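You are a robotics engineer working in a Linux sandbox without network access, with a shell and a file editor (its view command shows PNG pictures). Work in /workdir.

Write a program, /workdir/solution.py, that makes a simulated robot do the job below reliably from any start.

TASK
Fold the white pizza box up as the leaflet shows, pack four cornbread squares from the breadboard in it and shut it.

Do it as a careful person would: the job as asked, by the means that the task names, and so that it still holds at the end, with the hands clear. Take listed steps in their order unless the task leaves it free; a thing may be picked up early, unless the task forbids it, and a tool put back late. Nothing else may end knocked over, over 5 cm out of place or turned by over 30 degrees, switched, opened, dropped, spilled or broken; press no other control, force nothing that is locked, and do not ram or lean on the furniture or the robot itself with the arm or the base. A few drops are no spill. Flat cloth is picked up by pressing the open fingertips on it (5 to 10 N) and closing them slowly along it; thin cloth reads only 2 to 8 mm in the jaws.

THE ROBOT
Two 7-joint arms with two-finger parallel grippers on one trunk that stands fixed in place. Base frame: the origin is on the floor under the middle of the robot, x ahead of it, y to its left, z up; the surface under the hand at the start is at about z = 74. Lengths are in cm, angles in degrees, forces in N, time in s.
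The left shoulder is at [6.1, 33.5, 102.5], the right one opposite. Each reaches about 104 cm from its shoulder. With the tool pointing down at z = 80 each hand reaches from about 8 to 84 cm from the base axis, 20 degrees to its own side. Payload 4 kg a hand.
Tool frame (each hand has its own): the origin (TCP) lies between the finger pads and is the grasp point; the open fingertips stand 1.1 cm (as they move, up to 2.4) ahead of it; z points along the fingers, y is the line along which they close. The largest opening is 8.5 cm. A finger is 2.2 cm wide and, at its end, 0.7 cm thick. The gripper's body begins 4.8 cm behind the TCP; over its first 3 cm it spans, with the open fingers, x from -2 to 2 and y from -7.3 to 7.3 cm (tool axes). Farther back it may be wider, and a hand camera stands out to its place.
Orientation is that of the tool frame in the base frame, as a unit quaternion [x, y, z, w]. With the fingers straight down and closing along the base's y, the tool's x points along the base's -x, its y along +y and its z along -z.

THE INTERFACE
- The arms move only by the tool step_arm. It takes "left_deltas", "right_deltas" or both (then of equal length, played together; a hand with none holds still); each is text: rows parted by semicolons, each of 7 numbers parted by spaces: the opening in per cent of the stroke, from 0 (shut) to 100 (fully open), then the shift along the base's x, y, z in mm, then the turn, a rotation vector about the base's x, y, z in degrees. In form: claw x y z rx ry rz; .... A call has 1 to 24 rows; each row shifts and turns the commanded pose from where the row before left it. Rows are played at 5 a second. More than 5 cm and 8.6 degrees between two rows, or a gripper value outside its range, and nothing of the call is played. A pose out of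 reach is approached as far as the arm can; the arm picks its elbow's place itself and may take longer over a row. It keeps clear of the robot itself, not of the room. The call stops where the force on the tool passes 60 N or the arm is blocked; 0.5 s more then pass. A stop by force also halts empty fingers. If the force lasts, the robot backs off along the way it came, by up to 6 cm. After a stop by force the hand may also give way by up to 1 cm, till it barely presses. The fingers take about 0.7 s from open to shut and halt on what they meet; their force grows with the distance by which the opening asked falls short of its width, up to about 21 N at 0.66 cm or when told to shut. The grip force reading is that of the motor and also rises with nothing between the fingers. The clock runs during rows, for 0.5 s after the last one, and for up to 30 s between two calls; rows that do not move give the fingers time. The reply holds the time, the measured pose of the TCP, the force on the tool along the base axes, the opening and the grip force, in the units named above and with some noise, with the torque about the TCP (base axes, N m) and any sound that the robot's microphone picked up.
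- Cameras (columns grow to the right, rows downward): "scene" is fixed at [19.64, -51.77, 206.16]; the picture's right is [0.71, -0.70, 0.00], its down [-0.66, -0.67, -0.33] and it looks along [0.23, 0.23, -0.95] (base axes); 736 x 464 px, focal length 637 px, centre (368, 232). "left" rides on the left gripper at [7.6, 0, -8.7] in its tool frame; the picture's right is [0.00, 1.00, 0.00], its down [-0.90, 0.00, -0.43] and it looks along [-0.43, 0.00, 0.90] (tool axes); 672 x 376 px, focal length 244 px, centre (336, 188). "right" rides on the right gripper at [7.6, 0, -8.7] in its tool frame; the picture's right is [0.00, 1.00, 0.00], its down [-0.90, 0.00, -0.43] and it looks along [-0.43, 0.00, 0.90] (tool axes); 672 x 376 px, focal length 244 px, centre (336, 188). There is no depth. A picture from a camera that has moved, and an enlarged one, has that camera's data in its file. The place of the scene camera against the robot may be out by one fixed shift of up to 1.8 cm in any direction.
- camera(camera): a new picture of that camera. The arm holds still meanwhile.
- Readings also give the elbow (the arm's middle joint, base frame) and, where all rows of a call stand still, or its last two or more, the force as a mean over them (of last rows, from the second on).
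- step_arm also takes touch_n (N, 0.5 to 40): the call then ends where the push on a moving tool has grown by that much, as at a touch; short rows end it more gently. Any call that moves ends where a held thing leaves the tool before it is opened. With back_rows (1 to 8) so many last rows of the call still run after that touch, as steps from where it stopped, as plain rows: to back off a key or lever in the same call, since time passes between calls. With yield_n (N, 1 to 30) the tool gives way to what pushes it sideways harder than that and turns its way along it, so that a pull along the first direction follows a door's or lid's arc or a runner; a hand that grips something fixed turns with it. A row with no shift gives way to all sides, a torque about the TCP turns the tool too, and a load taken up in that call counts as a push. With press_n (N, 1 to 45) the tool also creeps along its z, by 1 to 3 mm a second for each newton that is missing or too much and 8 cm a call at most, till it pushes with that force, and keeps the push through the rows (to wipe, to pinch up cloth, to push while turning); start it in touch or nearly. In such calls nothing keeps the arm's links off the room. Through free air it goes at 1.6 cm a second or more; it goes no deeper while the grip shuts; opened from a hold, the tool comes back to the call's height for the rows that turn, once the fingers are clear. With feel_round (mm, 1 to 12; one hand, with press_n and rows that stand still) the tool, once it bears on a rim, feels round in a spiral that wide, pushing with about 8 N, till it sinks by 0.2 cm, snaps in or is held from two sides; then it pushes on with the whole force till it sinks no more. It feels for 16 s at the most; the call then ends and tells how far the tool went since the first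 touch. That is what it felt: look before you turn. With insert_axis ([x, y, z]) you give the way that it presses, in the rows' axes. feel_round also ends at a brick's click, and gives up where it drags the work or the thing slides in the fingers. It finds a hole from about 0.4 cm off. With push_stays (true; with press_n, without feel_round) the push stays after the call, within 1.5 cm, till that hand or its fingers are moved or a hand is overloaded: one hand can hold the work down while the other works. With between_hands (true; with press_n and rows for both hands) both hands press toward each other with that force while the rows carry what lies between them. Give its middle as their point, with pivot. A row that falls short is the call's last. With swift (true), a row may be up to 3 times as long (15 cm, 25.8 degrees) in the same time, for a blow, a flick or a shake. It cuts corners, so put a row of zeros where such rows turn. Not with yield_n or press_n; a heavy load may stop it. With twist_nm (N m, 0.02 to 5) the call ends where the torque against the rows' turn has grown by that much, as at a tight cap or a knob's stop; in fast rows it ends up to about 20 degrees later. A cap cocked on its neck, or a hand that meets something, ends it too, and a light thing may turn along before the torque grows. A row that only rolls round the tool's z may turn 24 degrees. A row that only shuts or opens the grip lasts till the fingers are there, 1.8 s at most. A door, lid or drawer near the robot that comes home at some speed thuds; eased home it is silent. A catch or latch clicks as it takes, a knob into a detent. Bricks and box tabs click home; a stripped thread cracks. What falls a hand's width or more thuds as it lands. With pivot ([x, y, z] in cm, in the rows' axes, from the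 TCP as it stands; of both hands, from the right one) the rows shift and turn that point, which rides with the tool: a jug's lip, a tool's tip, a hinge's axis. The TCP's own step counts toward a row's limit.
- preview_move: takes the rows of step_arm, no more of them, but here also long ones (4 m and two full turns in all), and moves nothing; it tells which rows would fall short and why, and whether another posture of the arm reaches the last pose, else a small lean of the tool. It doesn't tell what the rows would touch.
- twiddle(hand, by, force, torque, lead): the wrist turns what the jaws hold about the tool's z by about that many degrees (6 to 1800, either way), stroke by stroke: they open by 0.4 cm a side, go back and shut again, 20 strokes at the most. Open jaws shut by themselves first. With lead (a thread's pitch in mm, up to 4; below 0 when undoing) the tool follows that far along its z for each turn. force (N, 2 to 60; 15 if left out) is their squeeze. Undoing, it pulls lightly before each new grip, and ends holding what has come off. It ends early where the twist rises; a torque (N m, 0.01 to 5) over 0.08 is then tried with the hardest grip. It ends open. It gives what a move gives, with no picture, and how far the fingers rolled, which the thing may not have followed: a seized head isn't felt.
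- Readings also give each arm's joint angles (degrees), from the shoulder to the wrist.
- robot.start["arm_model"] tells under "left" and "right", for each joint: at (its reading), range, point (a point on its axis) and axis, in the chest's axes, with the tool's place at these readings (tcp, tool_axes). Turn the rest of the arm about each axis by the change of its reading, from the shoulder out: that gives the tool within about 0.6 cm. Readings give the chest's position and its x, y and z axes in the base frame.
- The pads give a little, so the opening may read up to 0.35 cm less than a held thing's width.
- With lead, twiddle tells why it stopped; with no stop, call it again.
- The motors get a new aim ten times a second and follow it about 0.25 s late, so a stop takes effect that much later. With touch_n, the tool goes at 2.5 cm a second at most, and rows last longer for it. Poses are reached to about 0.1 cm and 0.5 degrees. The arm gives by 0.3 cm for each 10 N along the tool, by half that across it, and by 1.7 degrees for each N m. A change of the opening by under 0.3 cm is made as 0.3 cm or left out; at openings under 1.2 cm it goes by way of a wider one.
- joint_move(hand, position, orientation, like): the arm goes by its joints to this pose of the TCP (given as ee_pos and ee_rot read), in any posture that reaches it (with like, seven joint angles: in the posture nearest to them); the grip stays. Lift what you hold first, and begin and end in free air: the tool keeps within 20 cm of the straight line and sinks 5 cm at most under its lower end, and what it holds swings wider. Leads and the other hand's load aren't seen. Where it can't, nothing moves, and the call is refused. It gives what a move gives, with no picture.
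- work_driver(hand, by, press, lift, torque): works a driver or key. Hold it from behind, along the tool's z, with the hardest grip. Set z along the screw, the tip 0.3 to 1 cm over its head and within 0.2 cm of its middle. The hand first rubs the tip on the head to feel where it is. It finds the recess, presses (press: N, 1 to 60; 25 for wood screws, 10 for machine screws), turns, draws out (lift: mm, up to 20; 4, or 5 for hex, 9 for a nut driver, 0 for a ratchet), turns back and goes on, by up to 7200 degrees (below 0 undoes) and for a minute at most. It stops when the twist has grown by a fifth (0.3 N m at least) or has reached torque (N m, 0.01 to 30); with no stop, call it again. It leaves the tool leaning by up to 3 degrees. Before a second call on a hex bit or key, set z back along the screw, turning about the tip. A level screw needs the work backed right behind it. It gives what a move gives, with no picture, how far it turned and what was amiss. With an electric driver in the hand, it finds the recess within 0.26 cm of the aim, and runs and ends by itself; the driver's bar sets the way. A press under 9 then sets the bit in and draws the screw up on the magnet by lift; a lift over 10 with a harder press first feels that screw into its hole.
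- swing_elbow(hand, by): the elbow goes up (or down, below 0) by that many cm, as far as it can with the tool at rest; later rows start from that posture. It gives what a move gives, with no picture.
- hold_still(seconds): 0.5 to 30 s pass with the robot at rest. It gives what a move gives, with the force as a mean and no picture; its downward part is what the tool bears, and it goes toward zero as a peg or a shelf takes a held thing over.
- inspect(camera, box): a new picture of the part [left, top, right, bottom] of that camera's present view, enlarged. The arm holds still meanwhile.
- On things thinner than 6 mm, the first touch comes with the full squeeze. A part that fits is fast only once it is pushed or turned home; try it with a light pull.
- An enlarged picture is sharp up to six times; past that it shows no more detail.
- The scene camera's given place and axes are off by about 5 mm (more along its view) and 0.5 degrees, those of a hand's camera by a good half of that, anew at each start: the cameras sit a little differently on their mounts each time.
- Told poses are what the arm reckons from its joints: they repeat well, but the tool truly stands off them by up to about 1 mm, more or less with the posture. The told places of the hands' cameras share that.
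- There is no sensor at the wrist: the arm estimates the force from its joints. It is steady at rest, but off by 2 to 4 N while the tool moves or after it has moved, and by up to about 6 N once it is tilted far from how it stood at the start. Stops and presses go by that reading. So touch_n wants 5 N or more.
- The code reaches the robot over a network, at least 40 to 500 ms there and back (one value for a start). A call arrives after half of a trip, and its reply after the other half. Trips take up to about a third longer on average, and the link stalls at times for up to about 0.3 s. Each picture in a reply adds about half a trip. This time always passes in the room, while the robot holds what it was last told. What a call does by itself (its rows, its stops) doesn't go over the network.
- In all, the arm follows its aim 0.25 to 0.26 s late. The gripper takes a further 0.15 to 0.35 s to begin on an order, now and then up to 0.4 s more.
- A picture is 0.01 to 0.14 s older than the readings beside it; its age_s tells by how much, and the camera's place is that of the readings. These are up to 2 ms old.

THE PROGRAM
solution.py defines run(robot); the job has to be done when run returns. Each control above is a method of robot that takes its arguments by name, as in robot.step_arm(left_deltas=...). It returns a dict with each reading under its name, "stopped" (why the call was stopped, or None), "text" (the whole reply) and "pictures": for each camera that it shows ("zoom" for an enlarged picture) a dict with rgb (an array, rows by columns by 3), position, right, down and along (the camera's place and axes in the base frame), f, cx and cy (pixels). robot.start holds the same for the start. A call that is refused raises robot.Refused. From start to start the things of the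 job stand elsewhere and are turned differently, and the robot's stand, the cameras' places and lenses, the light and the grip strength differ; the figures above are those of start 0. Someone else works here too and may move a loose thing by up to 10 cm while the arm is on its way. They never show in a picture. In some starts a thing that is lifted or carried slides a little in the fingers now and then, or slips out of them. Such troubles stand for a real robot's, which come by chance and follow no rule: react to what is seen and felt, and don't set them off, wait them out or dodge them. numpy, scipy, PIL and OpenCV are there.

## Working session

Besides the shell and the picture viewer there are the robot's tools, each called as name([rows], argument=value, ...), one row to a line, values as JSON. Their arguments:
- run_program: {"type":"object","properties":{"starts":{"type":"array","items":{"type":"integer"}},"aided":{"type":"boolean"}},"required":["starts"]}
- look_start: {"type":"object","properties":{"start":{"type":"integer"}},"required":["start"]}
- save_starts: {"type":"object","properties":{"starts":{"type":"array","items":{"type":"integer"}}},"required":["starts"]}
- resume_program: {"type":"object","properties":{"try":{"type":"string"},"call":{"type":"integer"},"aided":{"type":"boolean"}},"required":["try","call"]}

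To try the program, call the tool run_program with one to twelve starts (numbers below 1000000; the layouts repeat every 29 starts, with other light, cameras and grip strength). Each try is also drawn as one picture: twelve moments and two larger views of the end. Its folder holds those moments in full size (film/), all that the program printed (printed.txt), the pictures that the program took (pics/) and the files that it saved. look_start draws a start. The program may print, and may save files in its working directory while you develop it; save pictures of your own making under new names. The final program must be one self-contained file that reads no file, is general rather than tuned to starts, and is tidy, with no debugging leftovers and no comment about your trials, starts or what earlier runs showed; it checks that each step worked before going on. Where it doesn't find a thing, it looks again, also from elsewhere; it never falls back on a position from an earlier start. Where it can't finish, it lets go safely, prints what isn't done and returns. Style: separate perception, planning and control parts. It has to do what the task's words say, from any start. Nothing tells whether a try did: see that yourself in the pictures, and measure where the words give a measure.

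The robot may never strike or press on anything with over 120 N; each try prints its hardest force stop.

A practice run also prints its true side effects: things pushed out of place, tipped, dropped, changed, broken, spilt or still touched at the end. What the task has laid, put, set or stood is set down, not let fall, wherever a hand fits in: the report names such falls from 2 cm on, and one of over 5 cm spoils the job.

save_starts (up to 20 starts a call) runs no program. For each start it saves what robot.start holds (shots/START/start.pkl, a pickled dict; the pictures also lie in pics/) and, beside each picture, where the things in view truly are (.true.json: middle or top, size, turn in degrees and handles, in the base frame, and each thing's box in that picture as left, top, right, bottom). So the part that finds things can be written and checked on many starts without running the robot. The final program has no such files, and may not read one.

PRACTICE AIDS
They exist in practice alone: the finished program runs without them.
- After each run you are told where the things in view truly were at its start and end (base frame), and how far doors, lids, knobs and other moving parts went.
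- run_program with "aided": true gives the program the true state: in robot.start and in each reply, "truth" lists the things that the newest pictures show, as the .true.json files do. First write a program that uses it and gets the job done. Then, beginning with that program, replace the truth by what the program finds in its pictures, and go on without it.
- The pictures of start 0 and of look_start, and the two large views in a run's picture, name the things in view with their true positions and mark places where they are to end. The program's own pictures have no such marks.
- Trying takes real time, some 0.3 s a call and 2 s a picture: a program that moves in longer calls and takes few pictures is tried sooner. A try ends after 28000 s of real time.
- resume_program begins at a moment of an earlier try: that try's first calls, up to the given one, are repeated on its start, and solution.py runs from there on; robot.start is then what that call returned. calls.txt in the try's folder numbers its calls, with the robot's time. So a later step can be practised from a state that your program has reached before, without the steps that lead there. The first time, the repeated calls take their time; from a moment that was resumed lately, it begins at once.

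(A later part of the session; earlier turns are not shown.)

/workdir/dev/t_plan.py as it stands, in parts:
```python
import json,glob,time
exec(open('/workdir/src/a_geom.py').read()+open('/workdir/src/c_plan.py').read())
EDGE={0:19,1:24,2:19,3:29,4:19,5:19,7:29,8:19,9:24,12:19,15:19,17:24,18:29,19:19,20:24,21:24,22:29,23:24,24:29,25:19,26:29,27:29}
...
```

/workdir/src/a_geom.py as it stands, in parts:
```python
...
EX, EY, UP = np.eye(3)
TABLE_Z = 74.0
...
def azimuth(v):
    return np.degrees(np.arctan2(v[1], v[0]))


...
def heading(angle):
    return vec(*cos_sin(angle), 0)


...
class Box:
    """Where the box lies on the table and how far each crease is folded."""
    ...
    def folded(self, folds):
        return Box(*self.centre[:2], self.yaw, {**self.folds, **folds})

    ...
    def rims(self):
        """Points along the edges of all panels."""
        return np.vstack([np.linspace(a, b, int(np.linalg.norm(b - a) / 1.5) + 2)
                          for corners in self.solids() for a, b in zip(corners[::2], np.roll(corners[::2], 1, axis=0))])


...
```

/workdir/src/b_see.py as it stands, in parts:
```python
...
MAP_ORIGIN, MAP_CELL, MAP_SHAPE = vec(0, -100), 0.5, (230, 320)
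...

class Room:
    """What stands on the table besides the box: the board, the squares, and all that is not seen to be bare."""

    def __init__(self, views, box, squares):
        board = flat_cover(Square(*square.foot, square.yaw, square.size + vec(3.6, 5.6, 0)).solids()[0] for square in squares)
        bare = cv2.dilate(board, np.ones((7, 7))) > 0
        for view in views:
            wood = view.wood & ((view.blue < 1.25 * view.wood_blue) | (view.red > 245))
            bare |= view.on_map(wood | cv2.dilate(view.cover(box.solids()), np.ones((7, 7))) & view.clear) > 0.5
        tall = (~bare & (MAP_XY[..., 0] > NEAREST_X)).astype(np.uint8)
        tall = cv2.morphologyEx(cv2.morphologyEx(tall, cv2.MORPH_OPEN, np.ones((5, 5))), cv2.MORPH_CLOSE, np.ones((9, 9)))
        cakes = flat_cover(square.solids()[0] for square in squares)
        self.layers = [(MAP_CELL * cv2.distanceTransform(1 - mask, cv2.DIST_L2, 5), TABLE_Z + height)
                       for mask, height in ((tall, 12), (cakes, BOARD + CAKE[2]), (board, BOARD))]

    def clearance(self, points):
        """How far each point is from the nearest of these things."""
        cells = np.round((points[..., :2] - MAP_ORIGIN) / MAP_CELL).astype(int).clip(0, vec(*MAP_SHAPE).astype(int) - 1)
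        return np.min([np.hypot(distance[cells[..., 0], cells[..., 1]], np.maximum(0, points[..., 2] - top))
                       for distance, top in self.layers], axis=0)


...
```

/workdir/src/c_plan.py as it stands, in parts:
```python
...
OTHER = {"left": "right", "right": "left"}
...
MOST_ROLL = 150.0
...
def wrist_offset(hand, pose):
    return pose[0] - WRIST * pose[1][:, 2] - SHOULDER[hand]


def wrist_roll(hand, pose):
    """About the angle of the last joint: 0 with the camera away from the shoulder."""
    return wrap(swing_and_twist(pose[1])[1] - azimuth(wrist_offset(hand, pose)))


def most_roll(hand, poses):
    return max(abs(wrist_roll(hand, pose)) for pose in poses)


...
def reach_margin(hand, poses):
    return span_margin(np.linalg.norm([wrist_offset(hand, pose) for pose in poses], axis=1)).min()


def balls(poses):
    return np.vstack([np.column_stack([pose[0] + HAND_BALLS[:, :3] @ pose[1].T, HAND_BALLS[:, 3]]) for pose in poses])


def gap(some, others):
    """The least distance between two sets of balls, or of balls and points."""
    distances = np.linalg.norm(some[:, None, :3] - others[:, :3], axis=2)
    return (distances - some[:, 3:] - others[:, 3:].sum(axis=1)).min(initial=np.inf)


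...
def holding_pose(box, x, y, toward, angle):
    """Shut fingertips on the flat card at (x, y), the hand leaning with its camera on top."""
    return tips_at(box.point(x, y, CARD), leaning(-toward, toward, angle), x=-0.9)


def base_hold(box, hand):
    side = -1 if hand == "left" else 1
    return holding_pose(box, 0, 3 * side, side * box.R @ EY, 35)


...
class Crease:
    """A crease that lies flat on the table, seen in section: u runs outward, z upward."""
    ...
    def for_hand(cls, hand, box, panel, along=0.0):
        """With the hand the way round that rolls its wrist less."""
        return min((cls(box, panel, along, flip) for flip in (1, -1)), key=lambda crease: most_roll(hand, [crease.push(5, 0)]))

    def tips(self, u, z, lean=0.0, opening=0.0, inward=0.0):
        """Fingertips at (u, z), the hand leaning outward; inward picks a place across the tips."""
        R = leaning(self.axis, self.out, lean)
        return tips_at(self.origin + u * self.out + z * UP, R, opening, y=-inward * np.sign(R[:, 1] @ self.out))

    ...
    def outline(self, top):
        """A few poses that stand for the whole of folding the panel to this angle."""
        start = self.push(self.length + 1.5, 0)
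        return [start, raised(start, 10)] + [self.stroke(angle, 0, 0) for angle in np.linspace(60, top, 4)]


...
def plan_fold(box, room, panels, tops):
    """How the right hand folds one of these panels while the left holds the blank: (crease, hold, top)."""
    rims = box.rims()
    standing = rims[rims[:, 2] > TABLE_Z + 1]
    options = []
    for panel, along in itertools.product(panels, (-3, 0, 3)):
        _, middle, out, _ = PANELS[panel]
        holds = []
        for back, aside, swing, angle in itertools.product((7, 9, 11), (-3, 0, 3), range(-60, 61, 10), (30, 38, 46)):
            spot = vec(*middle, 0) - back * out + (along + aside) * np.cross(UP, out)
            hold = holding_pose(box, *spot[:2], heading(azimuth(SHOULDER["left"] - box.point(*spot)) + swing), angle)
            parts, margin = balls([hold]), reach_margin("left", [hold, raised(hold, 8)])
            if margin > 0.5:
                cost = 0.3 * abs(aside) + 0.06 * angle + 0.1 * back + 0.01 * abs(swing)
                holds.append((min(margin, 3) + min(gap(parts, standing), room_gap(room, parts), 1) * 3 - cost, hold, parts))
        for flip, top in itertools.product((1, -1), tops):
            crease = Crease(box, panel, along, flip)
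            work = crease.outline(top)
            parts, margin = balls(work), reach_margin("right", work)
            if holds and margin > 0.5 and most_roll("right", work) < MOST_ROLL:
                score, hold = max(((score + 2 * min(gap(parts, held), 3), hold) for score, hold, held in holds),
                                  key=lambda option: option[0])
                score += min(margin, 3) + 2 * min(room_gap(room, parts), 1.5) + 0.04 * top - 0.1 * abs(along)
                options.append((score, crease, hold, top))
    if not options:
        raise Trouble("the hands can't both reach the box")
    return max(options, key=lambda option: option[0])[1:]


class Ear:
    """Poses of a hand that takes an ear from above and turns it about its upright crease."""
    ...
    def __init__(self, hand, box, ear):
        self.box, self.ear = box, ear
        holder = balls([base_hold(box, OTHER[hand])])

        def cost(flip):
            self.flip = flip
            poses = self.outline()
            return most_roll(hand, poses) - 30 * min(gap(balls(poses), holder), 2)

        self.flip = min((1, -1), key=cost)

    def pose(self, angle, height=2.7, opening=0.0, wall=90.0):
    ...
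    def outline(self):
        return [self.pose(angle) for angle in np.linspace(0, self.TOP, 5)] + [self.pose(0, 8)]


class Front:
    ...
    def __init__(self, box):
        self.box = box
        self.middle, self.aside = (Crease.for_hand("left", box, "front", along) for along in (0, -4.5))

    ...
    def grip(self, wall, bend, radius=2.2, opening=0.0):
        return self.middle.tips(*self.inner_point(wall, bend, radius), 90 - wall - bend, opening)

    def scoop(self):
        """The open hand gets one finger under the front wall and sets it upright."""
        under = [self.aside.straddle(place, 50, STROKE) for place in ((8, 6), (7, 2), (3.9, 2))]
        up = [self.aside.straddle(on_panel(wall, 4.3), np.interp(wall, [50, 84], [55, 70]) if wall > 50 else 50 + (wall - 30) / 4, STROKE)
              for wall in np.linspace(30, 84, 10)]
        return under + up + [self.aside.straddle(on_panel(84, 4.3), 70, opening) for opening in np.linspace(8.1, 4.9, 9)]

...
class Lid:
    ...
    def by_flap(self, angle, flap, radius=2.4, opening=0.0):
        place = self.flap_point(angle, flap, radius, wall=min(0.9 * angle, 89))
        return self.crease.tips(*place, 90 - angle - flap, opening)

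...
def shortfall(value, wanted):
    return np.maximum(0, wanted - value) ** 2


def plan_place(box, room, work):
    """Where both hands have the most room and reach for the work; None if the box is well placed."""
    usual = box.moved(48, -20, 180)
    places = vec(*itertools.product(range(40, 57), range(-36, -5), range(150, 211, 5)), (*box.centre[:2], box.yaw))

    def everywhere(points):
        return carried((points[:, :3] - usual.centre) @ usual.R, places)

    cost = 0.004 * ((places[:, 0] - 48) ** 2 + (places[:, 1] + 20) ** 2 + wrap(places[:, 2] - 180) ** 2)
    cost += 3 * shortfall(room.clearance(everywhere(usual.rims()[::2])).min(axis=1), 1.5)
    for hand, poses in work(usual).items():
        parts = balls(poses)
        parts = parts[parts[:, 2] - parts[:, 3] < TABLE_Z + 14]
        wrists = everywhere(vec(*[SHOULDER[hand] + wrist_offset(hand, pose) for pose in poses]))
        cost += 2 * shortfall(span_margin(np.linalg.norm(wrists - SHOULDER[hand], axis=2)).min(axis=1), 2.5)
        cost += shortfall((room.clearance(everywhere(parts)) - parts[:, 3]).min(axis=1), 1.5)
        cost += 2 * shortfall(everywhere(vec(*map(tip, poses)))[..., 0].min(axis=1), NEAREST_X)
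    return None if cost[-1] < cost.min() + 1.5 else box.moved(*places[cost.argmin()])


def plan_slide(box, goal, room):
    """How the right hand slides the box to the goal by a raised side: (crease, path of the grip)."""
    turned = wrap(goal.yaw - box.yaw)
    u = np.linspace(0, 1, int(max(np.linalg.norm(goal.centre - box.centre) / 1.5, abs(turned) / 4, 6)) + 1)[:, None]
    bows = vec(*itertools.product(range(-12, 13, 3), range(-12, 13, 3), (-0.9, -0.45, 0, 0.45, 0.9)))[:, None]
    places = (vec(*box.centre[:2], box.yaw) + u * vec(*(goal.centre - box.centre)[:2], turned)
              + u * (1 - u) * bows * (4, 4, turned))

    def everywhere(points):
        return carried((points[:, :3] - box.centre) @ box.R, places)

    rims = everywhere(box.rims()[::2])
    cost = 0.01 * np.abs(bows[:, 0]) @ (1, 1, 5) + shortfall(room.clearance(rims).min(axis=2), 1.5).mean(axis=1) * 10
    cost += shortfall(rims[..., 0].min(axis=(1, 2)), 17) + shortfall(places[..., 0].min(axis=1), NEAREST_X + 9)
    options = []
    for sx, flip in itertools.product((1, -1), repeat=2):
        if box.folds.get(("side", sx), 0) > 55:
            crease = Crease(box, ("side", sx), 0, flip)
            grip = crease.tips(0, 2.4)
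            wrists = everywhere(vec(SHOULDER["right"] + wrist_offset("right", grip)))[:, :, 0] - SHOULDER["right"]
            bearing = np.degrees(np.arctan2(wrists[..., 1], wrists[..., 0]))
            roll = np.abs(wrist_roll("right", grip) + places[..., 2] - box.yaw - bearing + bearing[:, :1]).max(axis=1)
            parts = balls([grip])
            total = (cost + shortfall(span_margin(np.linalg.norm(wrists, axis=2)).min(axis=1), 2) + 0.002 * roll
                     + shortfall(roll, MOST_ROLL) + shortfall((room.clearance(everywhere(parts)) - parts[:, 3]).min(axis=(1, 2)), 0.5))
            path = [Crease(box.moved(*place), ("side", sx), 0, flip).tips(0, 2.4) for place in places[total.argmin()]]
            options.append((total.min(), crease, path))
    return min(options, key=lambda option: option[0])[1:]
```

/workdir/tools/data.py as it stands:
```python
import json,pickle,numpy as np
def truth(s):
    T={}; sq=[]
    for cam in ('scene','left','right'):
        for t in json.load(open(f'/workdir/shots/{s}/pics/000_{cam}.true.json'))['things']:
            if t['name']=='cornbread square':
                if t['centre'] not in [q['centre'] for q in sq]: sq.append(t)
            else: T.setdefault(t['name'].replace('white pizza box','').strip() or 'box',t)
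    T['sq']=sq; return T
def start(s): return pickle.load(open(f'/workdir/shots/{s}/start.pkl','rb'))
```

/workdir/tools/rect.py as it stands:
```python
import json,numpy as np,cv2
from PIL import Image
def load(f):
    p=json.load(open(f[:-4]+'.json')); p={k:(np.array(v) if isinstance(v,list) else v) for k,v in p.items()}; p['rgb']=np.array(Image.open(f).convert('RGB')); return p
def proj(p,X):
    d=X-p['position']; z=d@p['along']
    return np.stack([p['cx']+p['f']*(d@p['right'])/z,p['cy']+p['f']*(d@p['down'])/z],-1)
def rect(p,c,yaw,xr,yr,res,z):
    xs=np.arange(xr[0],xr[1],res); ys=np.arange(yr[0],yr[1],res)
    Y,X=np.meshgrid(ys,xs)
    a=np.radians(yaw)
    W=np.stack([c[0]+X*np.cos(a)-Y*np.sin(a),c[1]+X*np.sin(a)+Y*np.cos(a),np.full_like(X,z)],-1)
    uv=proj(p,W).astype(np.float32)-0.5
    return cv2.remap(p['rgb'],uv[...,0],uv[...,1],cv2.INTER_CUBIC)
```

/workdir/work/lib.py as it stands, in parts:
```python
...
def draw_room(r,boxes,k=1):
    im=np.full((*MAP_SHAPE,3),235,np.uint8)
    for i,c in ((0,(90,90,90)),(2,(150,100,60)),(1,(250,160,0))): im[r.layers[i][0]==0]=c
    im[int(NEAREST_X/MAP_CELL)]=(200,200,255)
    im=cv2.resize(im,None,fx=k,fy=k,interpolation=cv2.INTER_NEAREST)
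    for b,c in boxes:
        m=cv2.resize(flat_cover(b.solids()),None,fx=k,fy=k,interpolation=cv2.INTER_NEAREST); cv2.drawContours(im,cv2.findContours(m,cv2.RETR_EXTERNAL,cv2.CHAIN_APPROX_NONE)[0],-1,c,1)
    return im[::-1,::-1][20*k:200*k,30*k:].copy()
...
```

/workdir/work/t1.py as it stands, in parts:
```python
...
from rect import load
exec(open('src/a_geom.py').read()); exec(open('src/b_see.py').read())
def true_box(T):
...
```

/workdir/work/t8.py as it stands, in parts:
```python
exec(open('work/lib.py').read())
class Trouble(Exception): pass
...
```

View /workdir/work/a.png

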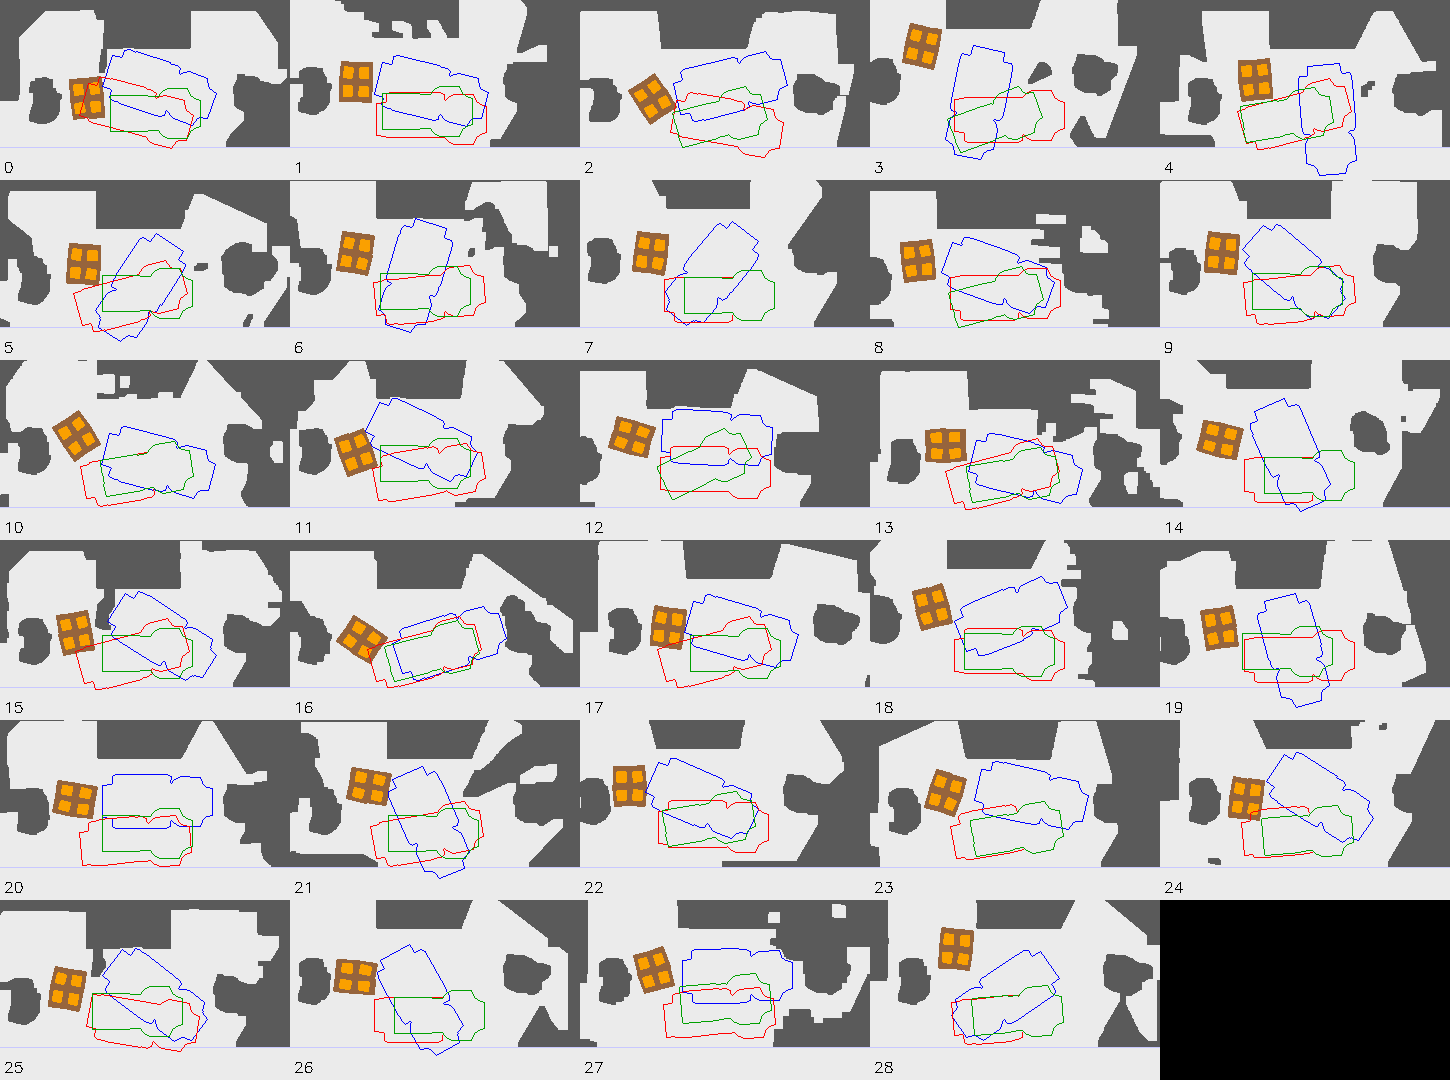

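```bash
cd /workdir; python3 - <<'E'
import re
p='src/c_plan.py'; s=open(p).read()
s=s.replace("shortfall(roll, MOST_ROLL)","shortfall(MOST_ROLL, roll)")
s=s.replace("""        self.middle, self.aside = (Crease.for_hand("left", box, "front", along) for along in (0, -4.5))""","""        self.crease = Crease.for_hand("left", box, "front", -4.5)""")
s=s.replace("self.middle.tips","self.crease.tips").replace("self.aside.straddle","self.crease.straddle")
s=s.replace("cost += 3 * shortfall(room.clearance(everywhere(usual.rims()[::2])).min(axis=1), 1.5)","cost += 6 * shortfall(room.clearance(everywhere(usual.rims())).min(axis=1), 1.5)")
s=s.replace("score + 2 * min(gap(parts, held), 3), hold","score + min(gap(parts, held), 3) + 3 * min(gap(parts, held), 1.5), hold")
open(p,'w').write(s)
p='src/b_see.py'; s=open(p).read()
s=s.replace("""        self.layers = [(MAP_CELL * cv2.distanceTransform(1 - mask, cv2.DIST_L2, 5), TABLE_Z + height)
                       for mask""","""        self.layers = [(signed_distance(mask), TABLE_Z + height)
                       for mask""")
s=s.replace("""class Room:""","""def signed_distance(mask):
    outside, inside = (cv2.distanceTransform(part, cv2.DIST_L2, 5) for part in (1 - mask, mask))
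    return MAP_CELL * (outside - inside)


class Room:""")
s=s.replace("""        return np.min([np.hypot(distance[cells[..., 0], cells[..., 1]], np.maximum(0, points[..., 2] - top))
                       for distance, top in self.layers], axis=0)""","""        offsets = [(distance[cells[..., 0], cells[..., 1]], points[..., 2] - top) for distance, top in self.layers]
        return np.min([np.where(above > 0, np.hypot(np.maximum(beside, 0), above), beside) for beside, above in offsets], axis=0)""")
open(p,'w').write(s)
p='work/lib.py'; s=open(p).read()
s=s.replace("im[r.layers[i][0]==0]=c","im[r.layers[i][0]<=0]=c")
open(p,'w').write(s)
E
rm work/room*.pkl; time python3 work/t8.py
```

```text
 0 +1 top150 g1.8 r17.8/4.3 c1.4| slide r1.9 roll68 c-0.5/-0.5 (40 -26 170) l r-3.6 c0.5 r r-1.3 c14.6 b-0.5 | (48 -20 180) l r4.6 c5.3 r r3.8 c2.5 b3.0  t3
 1 +1 top150 g3.1 r18.1/8.8 c8.2| slide r6.7 roll58 c1.5/1.5 (42 -17 180) l r2.9 c2.2 r r2.6 c14.4 b3.2 | (49 -11 180) l r10.0 c11.2 r r2.9 c2.2 b5.2  t4
 2 +1 top150 g2.6 r13.5/6.0 c11.2| slide r2.9 roll93 c1.0/0.5 (40 -19 180) l r2.4 c2.1 r r0.5 c11.4 b0.5 | (42 -13 195) l r14.4 c10.5 r r3.3 c0.9 b1.4  t3
 3 -1 top150 g3.1 r17.0/21.0 c3.7| slide r16.6 roll67 c8.5/3.5 (47 -13 180) l r2.9 c2.7 r r6.9 c7.3 b3.5 | (40 -6 200) l r14.7 c16.1 r r2.9 c0.8 b4.5  t4
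 4 +1 top150 g1.6 r17.9/3.1 c10.3| slide r3.4 roll81 c4.0/1.0 (40 -15 185) l r5.7 c-0.5 r r2.0 c0.9 b2.0 | (44 -6 190) l r10.9 c9.8 r r2.3 c2.0 b1.5  t3
 5 -1 top150 g3.1 r17.6/13.5 c4.7| slide r19.6 roll82 c2.5/-0.5 (45 -13 195) l r4.4 c0.9 r r2.5 c10.4 b0.5 | (48 -16 180) l r7.4 c9.7 r r2.6 c1.1 b1.5  t4
 6 -1 top150 g3.0 r16.2/17.1 c4.2| slide r16.1 roll76 c0.5/0.5 (47 -13 190) l r3.0 c1.6 r r5.4 c16.6 b4.9 | (49 -10 180) l r10.7 c14.4 r r2.9 c1.5 b5.9  t3
 7 -1 top150 g3.0 r20.0/9.0 c13.1| slide r18.1 roll72 c5.8/2.2 (47 -13 185) l r2.9 c2.9 r r6.1 c18.4 b2.6 | (47 -13 185) l r10.6 c15.1 r r3.4 c2.6 b6.0 stay t4
 8 -1 top150 g3.6 r2.6/19.7 c1.2| slide r7.9 roll67 c1.1/1.1 (47 -13 180) l r2.9 c3.1 r r6.9 c11.7 b4.0 | (42 -6 195) l r12.7 c18.0 r r2.6 c-1.0 b6.3  t3
 9 -1 top150 g3.7 r3.3/21.7 c4.6| slide r7.1 roll76 c2.0/2.0 (47 -13 190) l r3.0 c1.9 r r5.4 c21.1 b5.5 | (47 -13 190) l r11.1 c18.0 r r5.7 c0.6 b9.7 stay t3
10 -1 top150 g3.4 r6.5/19.8 c9.0| slide r14.5 roll77 c3.1/1.4 (46 -14 190) l r2.9 c1.3 r r4.0 c13.2 b3.3 | (46 -14 190) l r11.1 c14.7 r r4.9 c3.1 b6.7 stay t3
11 +1 top130 g1.6 r13.8/5.1 c7.0| slide r7.7 roll79 c0.5/0.5 (45 -16 190) l r2.0 c2.9 r r2.0 c4.9 b0.7 | (53 -10 180) l r7.6 c5.1 r r3.2 c1.5 b1.6  t3
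12 +1 top150 g3.5 r18.3/7.2 c7.1| slide r8.9 roll67 c1.5/1.5 (44 -16 180) l r2.5 c5.0 r r4.7 c14.7 b1.8 | (47 -6 205) l r16.1 c15.5 r r2.5 c1.7 b6.7  t3
13 -1 top150 g3.4 r9.2/22.8 c4.4| slide r17.2 roll80 c2.2/1.8 (46 -14 195) l r3.0 c0.7 r r2.3 c12.7 b2.0 | (44 -14 190) l r12.5 c11.9 r r3.0 c1.6 b3.3  t4
14 -1 top150 g3.6 r6.3/20.2 c10.1| slide r9.9 roll71 c3.6/1.5 (47 -13 185) l r2.9 c3.3 r r6.1 c19.0 b1.5 | (51 -16 175) l r4.8 c14.9 r r3.3 c1.1 b6.0  t3
15 -1 top150 g3.7 r4.4/13.4 c1.6| slide r10.3 roll85 c-1.0/-1.0 (43 -11 200) l r2.5 c1.7 r r1.4 c2.7 b0.5 | (48 -16 180) l r7.4 c4.0 r r2.6 c1.5 b3.0  t4
16 -1 top150 g3.1 r9.6/18.6 c7.7| slide r17.5 roll98 c0.5/0.5 (43 -20 150) l r0.6 c-1.0 r r-0.5 c12.2 b0.7 | (45 -14 195) l r12.0 c11.3 r r6.4 c1.3 b1.4  t4
17 -1 top150 g3.5 r1.8/13.4 c3.7| slide r8.9 roll84 c0.5/0.5 (43 -14 195) l r4.9 c1.6 r r0.7 c10.0 b0.5 | (48 -20 180) l r4.6 c9.0 r r3.8 c3.0 b3.5  t3
18 +1 top150 g2.7 r18.5/6.1 c9.7| slide r8.9 roll98 c1.0/1.0 (44 -16 180) l r2.5 c6.1 r r4.7 c14.4 b8.0 | (49 -12 180) l r9.4 c17.1 r r3.0 c1.3 b8.1  t3
19 -1 top150 g3.5 r15.2/23.0 c9.1| slide r18.2 roll81 c2.5/1.4 (47 -14 195) l r2.3 c3.5 r r2.9 c15.7 b1.5 | (49 -6 180) l r8.9 c8.4 r r2.8 c1.5 b2.0  t3
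20 +1 top150 g3.5 r17.2/5.9 c8.5| slide r6.8 roll81 c2.5/1.4 (42 -16 185) l r3.8 c1.9 r r2.3 c8.9 b1.8 | (48 -16 180) l r7.4 c13.6 r r2.6 c2.1 b4.6  t3
21 -1 top150 g3.6 r7.3/19.1 c1.5| slide r14.0 roll77 c-0.5/-0.5 (48 -14 190) l r1.6 c0.3 r r5.3 c2.4 b1.4 | (48 -14 180) l r8.8 c2.5 r r2.2 c1.6 b5.3  t4
22 +1 top150 g2.2 r11.5/3.9 c7.8| slide r11.2 roll62 c-1.0/-1.0 (49 -11 185) l r3.1 c2.4 r r7.5 c1.3 b4.5 | (52 -7 190) l r11.1 c13.5 r r4.9 c1.2 b9.0  t3
23 +1 top150 g2.1 r17.6/2.1 c8.2| slide r7.7 roll70 c1.5/1.4 (43 -16 185) l r3.2 c1.2 r r2.8 c10.3 b3.9 | (48 -16 180) l r7.4 c16.3 r r2.6 c2.1 b8.1  t3
24 +1 top130 g-0.8 r15.0/0.5 c9.3| slide r2.9 roll58 c1.0/0.5 (43 -19 170) l r0.8 c0.0 r r1.6 c10.4 b0.5 | (48 -20 180) l r4.6 c12.7 r r3.8 c4.2 b5.0  t2
25 -1 top150 g3.7 r4.5/15.4 c2.9| slide r9.7 roll80 c1.0/1.0 (45 -14 195) l r3.7 c2.4 r r1.7 c12.2 b1.0 | (49 -11 180) l r10.0 c8.8 r r2.9 c1.7 b4.6  t3
26 -1 top150 g3.7 r7.8/22.9 c9.7| slide r11.9 roll71 c0.7/0.7 (47 -13 185) l r2.9 c2.6 r r6.1 c18.5 b3.0 | (47 -13 185) l r10.6 c15.1 r r3.4 c2.6 b6.0 stay t3
27 +1 top150 g3.4 r19.7/4.2 c9.5| slide r9.4 roll82 c1.0/-0.5 (44 -15 180) l r3.3 c1.5 r r4.9 c9.4 b2.0 | (53 -15 185) l r5.0 c12.4 r r7.2 c1.9 b2.7  t3
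28 -1 top150 g2.9 r16.6/4.8 c12.8| slide r18.3 roll76 c7.2/1.4 (47 -14 190) l r2.2 c1.4 r r4.7 c16.6 b10.8 | (47 -14 190) l r10.4 c18.2 r r5.9 c6.0 b15.0 stay t4
real	1m49.658s
user	1m33.121s
sys	0m14.462s
```

```bash
cd /workdir; cat > work/t9.py <<'E'
exec(open('work/lib.py').read())
b=Box(48,-20,180)
for w in (wall_work,lid_work):
  for h,ps in w(b).items():
    print(w.__name__,h,' '.join('%.0f'%np.linalg.norm(wrist_offset(h,p)) for p in ps))
    print('   roll',' '.join('%.0f'%wrist_roll(h,p) for p in ps))
E
python3 work/t9.py
```

```text
wall_work left 48 53 53 76 53 55 56 57 57 58 49 50 50 49 50 50 49 49 49 55 58 65 53 55 57 59 60 54 66 64 65 66 68 66
   roll 0 -53 28 52 37 37 41 41 42 42 17 22 21 19 18 17 17 16 19 32 37 44 -39 -76 -111 -145 -179 -39 -51 -14 24 61 97 -51
wall_work right 43 30 34 36 38 38 37 36 30 33 34 36 34 34 51 49 48 48 50 52 59 61 56 54 56 56
   roll 101 42 88 123 156 -172 -140 88 63 63 66 67 66 66 89 52 15 -23 -61 89 77 77 76 75 76 76
lid_work left 65 47 59 68 64 63 59
   roll 0 71 132 -43 -38 -47 -42
lid_work right 60 49 59 61 43 30 33 34 35 32 32 58 59 55 53 56 55 49 51 48 47 47 47
   roll 46 10 -43 46 4 -69 -69 -71 -72 -70 -71 -79 -79 -79 -78 -79 -79 30 30 26 26 25 24
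```

```bash
cd /workdir; cat >> work/t9.py <<'E'
for hand,sy in (('right',1),('left',-1)):
  for sx in (1,-1):
    e=Ear(hand,b,('ear',sx,sy))
    for f in (1,-1):
        e.flip=f; ps=e.outline(); print(hand,sx,f,[round(wrist_roll(hand,p)) for p in ps],[round(gap(balls([p]),balls([base_hold(b,OTHER[hand])])),1) for p in ps])
E
python3 work/t9.py | tail -8
```

```text
right 1 1 [-92, -57, -24, 8, 40, -92] [np.float64(9.8), np.float64(8.5), np.float64(5.8), np.float64(2.2), np.float64(-1.9), np.float64(10.7)]
right 1 -1 [88, 123, 156, -172, -140, 88] [np.float64(6.0), np.float64(6.7), np.float64(5.8), np.float64(5.1), np.float64(2.6), np.float64(7.4)]
right -1 1 [-91, -128, -165, 157, 119, -91] [np.float64(9.8), np.float64(8.5), np.float64(5.8), np.float64(2.2), np.float64(-1.9), np.float64(10.7)]
right -1 -1 [89, 52, 15, -23, -61, 89] [np.float64(6.0), np.float64(6.7), np.float64(5.8), np.float64(5.1), np.float64(2.6), np.float64(7.4)]
left 1 1 [-39, -76, -111, -145, -179, -39] [np.float64(6.0), np.float64(6.7), np.float64(5.8), np.float64(5.1), np.float64(2.6), np.float64(7.4)]
left 1 -1 [141, 104, 69, 35, 1, 141] [np.float64(9.8), np.float64(8.5), np.float64(5.8), np.float64(2.2), np.float64(-1.9), np.float64(10.7)]
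left -1 1 [-51, -14, 24, 61, 97, -51] [np.float64(6.0), np.float64(6.7), np.float64(5.8), np.float64(5.1), np.float64(2.6), np.float64(7.4)]
left -1 -1 [129, 166, -156, -119, -83, 129] [np.float64(9.8), np.float64(8.5), np.float64(5.8), np.float64(2.2), np.float64(-1.9), np.float64(10.7)]
```

```bash
cd /workdir; python3 - <<'E'
p='src/c_plan.py'; s=open(p).read()
s=s.replace("""        holder = balls([base_hold(box, OTHER[hand])])

        def cost(flip):
            self.flip = flip
            poses = self.outline()
            return most_roll(hand, poses) - 30 * min(gap(balls(poses), holder), 2)

        self.flip = min((1, -1), key=cost)
""","""        rolls = {}
        for self.flip in (1, -1):
            rolls[self.flip] = most_roll(hand, self.outline())
        self.flip = min(rolls, key=rolls.get)
""")
s=s.replace("""        self.crease = Crease.for_hand("left", box, "front", -4.5)""","""        self.near, self.far = (Crease.for_hand("left", box, "front", along) for along in (3, -4.5))""")
s=s.replace("return self.crease.tips(*self.inner_point","return self.near.tips(*self.inner_point").replace("self.crease.straddle","self.far.straddle")
open(p,'w').write(s)
E
cat > work/t9.py <<'E'
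exec(open('work/lib.py').read())
b=Box(48,-20,180,{('side',1):86,('side',-1):86})
for hand,sy in (('right',1),('left',-1)):
  ps=balls(sum((Ear(hand,b,('ear',sx,sy)).outline() for sx in (1,-1)),[]))
  bb=b if sy==1 else b.folded({('ear',x,1):83 for x in (1,-1)})
  rims=bb.rims(); rims=rims[rims[:,2]>75]
  o=[]
  for x,y,sw,le in itertools.product((-2,-1,0,1),(2,3,4,5,6),range(-30,31,10),(30,35,40,45)):
      h=holding_pose(b,x,-sy*y,heading(azimuth(-sy*b.R@EY)+sw),le); H=balls([h])
      o.append((round(min(gap(H,ps),gap(H,rims)+1),2),round(gap(H,ps),1),round(gap(H,rims),1),x,y,sw,le,round(reach_margin(OTHER[hand],[h]))))
  print(hand,*[tuple(map(float,k)) for k in sorted(o,reverse=True)[:6]],sep='\n')
  print([tuple(map(float,k)) for k in o if k[3:7] in ((0,3,0,35),(0,4,0,35),(0,5,0,35),(0,3,0,40),(0,4,0,40),(-1,4,0,40))])
E
python3 work/t9.py
```

```text
right
(3.64, 3.6, 3.0, -2.0, 6.0, 20.0, 45.0, 19.0)
(3.58, 3.6, 3.0, -1.0, 6.0, 10.0, 45.0, 20.0)
(3.49, 3.5, 2.9, 0.0, 6.0, 0.0, 45.0, 23.0)
(3.38, 3.4, 2.4, -1.0, 6.0, 20.0, 45.0, 18.0)
(3.37, 3.4, 3.0, 1.0, 6.0, -10.0, 45.0, 21.0)
(3.35, 3.3, 2.8, -2.0, 6.0, 30.0, 45.0, 17.0)
[(0.65, 0.7, 2.1, -1.0, 4.0, 0.0, 40.0, 21.0), (-1.86, -1.9, 3.2, 0.0, 3.0, 0.0, 35.0, 20.0), (-0.67, -0.7, 3.0, 0.0, 3.0, 0.0, 40.0, 21.0), (-0.98, -1.0, 3.3, 0.0, 4.0, 0.0, 35.0, 20.0), (0.27, 0.3, 3.0, 0.0, 4.0, 0.0, 40.0, 22.0), (-0.04, -0.0, 3.2, 0.0, 5.0, 0.0, 35.0, 21.0)]
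left
(1.32, 1.7, 0.3, -1.0, 5.0, 20.0, 40.0, 21.0)
(1.28, 1.3, 0.3, -2.0, 4.0, 10.0, 40.0, 23.0)
(1.27, 1.3, 0.4, 0.0, 5.0, 20.0, 40.0, 22.0)
(1.25, 2.2, 0.3, 0.0, 6.0, 30.0, 40.0, 19.0)
(1.25, 1.9, 0.3, 0.0, 6.0, -30.0, 40.0, 7.0)
(1.25, 1.3, 0.4, 0.0, 5.0, 30.0, 40.0, 19.0)
[(0.65, 0.7, -0.0, -1.0, 4.0, 0.0, 40.0, 18.0), (-1.86, -1.9, 1.3, 0.0, 3.0, 0.0, 35.0, 17.0), (-0.67, -0.7, 0.6, 0.0, 3.0, 0.0, 40.0, 17.0), (-0.98, -1.0, 0.7, 0.0, 4.0, 0.0, 35.0, 17.0), (0.27, 0.3, 0.2, 0.0, 4.0, 0.0, 40.0, 17.0), (-0.04, -0.0, 0.4, 0.0, 5.0, 0.0, 35.0, 17.0)]
```

```bash
cd /workdir; cat dev/s1.py; for f in dev/e1[2-5].py; do echo "## $f"; cat $f; done; ls work; grep -h "released\|free\|squeezed\|press \|off" runs/029*/printed.txt runs/030*/printed.txt | cut -c1-220 | tail -22; grep -n "search_box" work/*.py | cut -c1-260
```

```text
def run(robot):
    a=start(robot); B=see(); sq=TR['sq']
    a.rest('left')
    for roll,z in ((120,104),(0,104),(-120,104),(-60,90),(100,90)):
        a.travel('right',(vec(54,-24,z),leaning(heading(11+roll)),0.0),z); a.call('camera',camera='right'); log(a,'view','right')
    a.rest('right'); a.call('camera',camera='scene'); sq=TR['sq'] or sq
    c=np.mean([q['centre'] for q in sq],0)
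    for az in (-25+130,-25):
        a.travel('left',(vec(min(c[0],62),c[1],96),leaning(heading(az)),8.5),96); a.call('camera',camera='left'); log(a,'view','left')
    q=min(sq,key=lambda t:t['centre'][0])
    R=min((leaning(heading(q['yaw']+s)) for s in (90,-90)),key=lambda R:abs(wrist_roll('left',(vec(*q['centre']),R,0))))
    a.travel('left',tips_at(vec(*q['centre'][:2],81),R,6.5)); a.call('camera',camera='left')
## dev/e12.py
def run(robot):
    a=start(robot); edge=24
    a.rest('right'); watch(a,see())
    B=see(); raise_side(a,B,-1,(0,),edge+59); B=see()
    c=wall_crease('right',B,-1,-4,(90,138)); take_wall(a,'right',c); overfold(a,'right',c,138)
    a.rest('right'); B=see()
    for h,o,sy in (('right','left',1),('left','right',-1)):
        hold=base_hold(B,o); press(a,o,hold,12)
        for sx in (1,-1): fold_ear(a,h,B,sx,sy)
        a.rest(h); unpress(a,o); a.rest(o); B=see()
    c=front_crease(B); press(a,'right',base_hold(B,'right'),25,5*c.out)
    front_start(a,c)
## dev/e13.py
def run(robot):
    a=start(robot); B=see(); MUTE.extend(['back ear','front ear','side'])
    a.aim['right']=shifted(a.aim['right'],vec(-0.5,0.3,-1.2))
    front_c(a,front_crease(B,-4.5)); press_top(a,B)
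## dev/e14.py
def run(robot):
    a=start(robot); B=see(); edge=24
    a.rest('left'); a.rest('right'); watch(a,B)
    raise_panel(a,B,('side',1),WALL,(-3.5,0,3.5),edge+59,87); B=see()
    W=Box(48,-20,180)
    c=wall_crease('right',W,1,0,(90,145)); flip=np.sign(c.axis@np.cross(UP,c.out))
    take_wall(a,'right',Crease(B,('side',1),WALL,0,flip)); carry(a,'right',B,W); overfold(a,'right',c,145)
    B=see(); raise_panel(a,B,('side',-1),WALL,(-2,0,2),edge+59,150); B=see()
    watch(a,B); B=see()
    for h,o,sy in (('right','left',1),('left','right',-1)):
        hold=base_hold(B,o); press(a,o,hold,12)
        for sx in (1,-1): fold_ear(a,h,B,sx,sy)
        if sy>0: a.rest(h); unpress(a,o); a.rest(o); watch(a,B); B=see()
    c=front_crease(B); front_a(a,B); front_b(a,c); front_c(a,c)
## dev/e15.py
def run(robot):
    a=start(robot); B=see(); MUTE.extend(['back ear']); h='left'
    a.aim[h]=opened(a.aim[h],0)
    log(a,'start',h,'right'); print(a.reading.get('left_gripper_force'))
    a.call('camera',camera='left'); a.call('inspect',camera='right',box=[200,0,480,150]); watch(a,B,(-15,10))
    base=a.aim[h]
    for d in ((0,-0.4,0),(0,-0.8,0),(0,0,0),(0,0,0.5),(0,0,1.0),(0,0,0),(0,0,-0.6),(0,0,-1.2)):
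        a.move(h,[shifted(base,vec(*d))]*3,step=0.2,loose=True); log(a,str(d),h)
a.png
b.png
f1.py
lib.py
room0.pkl
room1.pkl
room10.pkl
room11.pkl
room12.pkl
room13.pkl
room14.pkl
room15.pkl
room16.pkl
room17.pkl
room18.pkl
room19.pkl
room2.pkl
room20.pkl
room21.pkl
room22.pkl
room23.pkl
room24.pkl
room25.pkl
room26.pkl
room27.pkl
room28.pkl
room3.pkl
room4.pkl
room5.pkl
room6.pkl
room7.pkl
room8.pkl
room9.pkl
scenes0.png
scenes1.png
scenes2.png
t1.py
t2.py
t3.py
t4.py
t5.py
t6.py
t7.py
t8.py
t9.py
#16 released t=296 | (47.7 -19.8 74.1 179.0 t0) fw=0.8 iw=48.4 lfe=83.4 ls=86.6 rfe=82.1 rs=84.5 wt=1.2
#26 free t=322 | (47.7 -19.7 74.1 179.0 t0) fw=30.9 iw=57.7 lfe=83.4 ls=85.2 rfe=82.1 rs=83.2 wt=1.4
#41 squeezed t=354 l e=[0.1, 0.2, 0.4] F=[-2, 2, 6] w=0.92 | (47.7 -19.6 74.1 179.0 t0) fw=90.6 iw=121.0 lfe=90.0 ls=87.7 rfe=90.0 rs=87.7 wt=58.3
#46 free t=363 | (47.7 -19.6 74.1 179.0 t0) fw=52.1 iw=72.2 lfe=84.7 ls=86.6 rfe=83.1 rs=84.5 wt=32.9
#12 squeezed t=350 l e=[0.0, 0.1, 0.5] F=[-3, 1, 9] w=0.96 | (47.7 -19.7 74.1 179.0 t0) fw=90.6 iw=121.6 wt=56.8
#17 press 0.5 t=358 l e=[0.2, -0.0, 0.4] F=[0, 1, 7] w=0.92 r e=[0.0, -0.0, 0.2] F=[-3, 1, 3] w=0.00 | (47.8 -19.8 74.2 179.0 t0) fw=90.5 iw=119.1 wt=60.4
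#18 press 1.0 t=359 l e=[0.2, -0.0, 0.4] F=[0, 1, 7] w=0.92 r e=[0.0, -0.0, 0.7] F=[-6, -1, 16] w=0.00 | (47.8 -19.8 74.2 179.0 t0) fw=90.5 iw=118.8 wt=60.7
#19 press 1.5 t=360 l e=[0.2, -0.0, 0.3] F=[0, 1, 5] w=0.92 r e=[0.0, -0.0, 1.1] F=[-8, -2, 26] w=0.00 | (47.8 -19.8 74.2 179.0 t0) fw=90.1 iw=111.7 wt=68.2
#20 press 2.0 t=361 l e=[0.2, 0.0, 0.2] F=[2, 0, 4] w=0.96 r e=[-0.0, -0.0, 1.4] F=[-10, -3, 35] w=0.00 | (47.8 -19.8 74.2 179.0 t0) fw=89.6 iw=98.8 wt=81.6
#21 off t=364 l e=[0.1, 0.0, 0.2] F=[0, 1, 5] w=0.96 | (47.8 -19.8 74.1 179.0 t0) fw=89.6 iw=98.5 wt=81.9
#23 free t=367 | (47.7 -19.7 74.2 179.0 t0) fw=89.5 iw=98.7 wt=80.4
work/t1.py:15:    b=search_box(V,Box(60,-20,0),np.arange(0,360,5),60); t1=time.time()-t
work/t2.py:23:        vs=[V(fs[i]) for i in sel]; b=search_box(vs,Box(60,-20,0),np.arange(0,360,5),60); t=time.time(); f,q=fit_box(vs,b,calibrate=True)
```

```bash
cd /workdir; cut -c1-200 runs/042*/printed.txt | tail -32; cut -c1-200 runs/043*/printed.txt | tail -14; grep -h "#.*end" runs/040*/printed.txt | cut -c1-250
```

```text
4.3 4.2 4.48
#8 down g=4.2/3.9 t=623 l e=[0.0, 0.1, -0.0] F=[0, 0, 1] w=4.48 | (47.9 -19.9 74.1 180.0 t0) bw=38.9 l=2.5 lf=50.8 rlw=94.9
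[([-3.5, 3.6, 1.8], 0.0), ([3.4, 3.4, 1.8], 0.0)]
   seen 12 ['box', 'inside', 'napkin', 'breadboard', 'sq']
#16 front held t=635 l e=[0.1, 0.0, 0.0] F=[-3, 0, -1] w=0.96 | (47.9 -19.9 74.2 180.0 t0) lf=50.8 rlw=94.9
#18 behind t=639 r e=[0.0, 0.0, 0.0] F=[-1, 2, -2] w=7.56 | (48.0 -19.9 74.2 180.0 t0) llw=93.3 l=2.4 lf=50.8 rlw=94.9
gap 11.803137866443468 9.153687536996056 132.77758661991732
#20 lid 90 t=646 r e=[0.0, -0.1, -0.0] F=[-1, 1, -3] w=7.56 | (48.0 -19.9 74.1 -180.0 t0) llw=93.3 l=8.1 lf=50.8 rlw=94.9
#21 lid 125 t=649 r e=[0.0, 0.0, -0.0] F=[-1, 0, 0] w=7.56 | (48.0 -19.8 74.1 -180.0 t0) bw=90.5 l=34.0 rlw=94.8
#22 lid 149 t=652 r e=[0.0, -0.1, 0.1] F=[1, -2, 0] w=7.60 | (48.0 -19.8 74.1 -180.0 t0) bw=90.5 l=55.2 rlw=100.0
#24 freed t=654 r e=[0.0, 0.0, 0.1] F=[1, 0, -1] w=7.60 | (48.0 -19.6 74.1 -180.0 t0) bw=90.5 llw=93.3 l=55.6 lf=50.8 rlw=94.9
#27 over flap t=660 r e=[0.1, -0.0, 0.1] F=[0, 0, -1] w=7.56 | (48.0 -19.5 74.1 -180.0 t0) bw=90.5 llw=93.3 l=55.5 lf=50.8 rlw=94.9
#28 tuck t=663 l e=[0.0, 0.0, 0.1] F=[-1, 1, 0] w=0.00 r e=[0.1, -0.1, 0.0] F=[0, 0, -3] w=7.56 | (48.0 -19.8 74.1 -180.0 t0) bw=88.3 llw=93.3 l=67.5 lf=72.1 rlw=94.9
#29 tuck t=665 l e=[0.0, 0.1, 0.0] F=[0, 3, 0] w=0.00 r e=[0.1, -0.2, 0.0] F=[-1, -2, -3] w=7.60 | (48.0 -19.7 74.1 180.0 t0) bw=88.1 l=74.6 lf=115.7
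   span 16.26 want 16.83
#30 in t=667 l e=[0.1, 0.4, -0.2] F=[0, 4, 0] w=0.00 r e=[0.1, -0.3, 0.2] F=[-2, -6, 0] w=7.72 | (48.1 -19.6 74.1 180.0 t0) bw=86.4 l=81.9 lf=111.5
   #31 stopped in row 6 (right hand): the held thing left the tool; the commanded pose is now the measured one
Traceback (most recent call last):
  File "solution.py", line 675, in run
    a.call('camera',camera='scene'); print(TR['sq']); pack(a,B); a.rest('left'); watch(a,B); B=see(); shut(a,B)
                                                                                                      ~~~~^^^^^
  File "solution.py", line 667, in shut
    l0=a.aim['left']; both(a,[shifted(l0,-c.out*2.5*u+UP*0.5*u) for u in us],[shifted(lid_pose(c,171),off*(1-u)) for u in us]); log(a,'let go','right')
                      ~~~~^^^^^^^^^^^^^^^^^^^^^^^^^^^^^^^^^^^^^^^^^^^^^^^^^^^^^^^^^^^^^^^^^^^^^^^^^^^^^^^^^^^^^^^^^^^^^^^^^^^^
  File "solution.py", line 624, in both
    if r['stopped']: raise Trouble(r['stopped'])
                     ^^^^^^^^^^^^^^^^^^^^^^^^^^^
<run_path>.Trouble: stopped in row 6 (right hand): the held thing left the tool; the commanded pose is now the measured one
#1 right off t=671 | (48.0 -19.6 74.1 -180.0 t0) bw=86.5 llw=93.3 l=83.2 lf=91.2 rlw=94.8
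#2 alone t=677 | (48.0 -19.6 74.1 -180.0 t0) bw=86.5 llw=93.3 l=83.2 lf=91.2 rlw=94.8
#4 down 5.8 t=681 l e=[0.1, 0.0, 0.1] F=[-1, -1, 1] w=0.00 | (48.0 -19.7 74.1 180.0 t0) bw=87.3 llw=92.8 l=91.1 lf=88.3 rlw=94.2
#5 down 5.2 t=682 l e=[0.1, -0.0, 0.2] F=[-1, -2, 2] w=0.00 | (48.0 -19.7 74.1 180.0 t0) bw=87.5 llw=92.8 l=92.8 lf=86.9 rlw=94.2
#6 down 4.8 t=683 l e=[0.1, -0.1, 0.2] F=[-1, -1, 2] w=0.00 | (48.0 -19.7 74.1 180.0 t0) bw=87.6 llw=92.8 l=94.0 lf=85.8 rlw=94.2
#7 down 4.5 t=683 l e=[0.1, -0.1, 0.3] F=[-2, -1, 4] w=0.00 | (48.0 -19.6 74.1 180.0 t0) bw=87.6 llw=92.8 l=94.6 lf=85.2 rlw=94.2
#8 home t=689 l e=[0.1, -0.1, 0.3] F=[-2, -1, 4] w=0.00 | (48.0 -19.6 74.1 180.0 t0) bw=87.6 llw=92.8 l=94.6 lf=85.2 rlw=94.2
#9 off t=692 | (48.0 -19.5 74.1 -180.0 t0) bw=87.6 llw=92.8 l=94.6 lf=85.2 rlw=94.2
   seen 13 ['box', 'inside', 'napkin', 'breadboard', 'green t-shirt', 'sq']
#13 end t=698 | (48.0 -19.5 74.1 -180.0 t0) bw=87.6 l=94.6 rlw=94.2
#14 later t=729 | (48.0 -19.5 74.1 -180.0 t0) bw=87.6 l=94.6 rlw=94.2
#15 later t=759 | (48.0 -19.5 74.1 -180.0 t0) bw=87.6 l=94.6 rlw=94.2
#86 end t=588 | (47.9 -19.9 74.1 180.0 t0) bw=38.9 llw=93.3 l=2.5 lf=50.8 rlw=94.9
```

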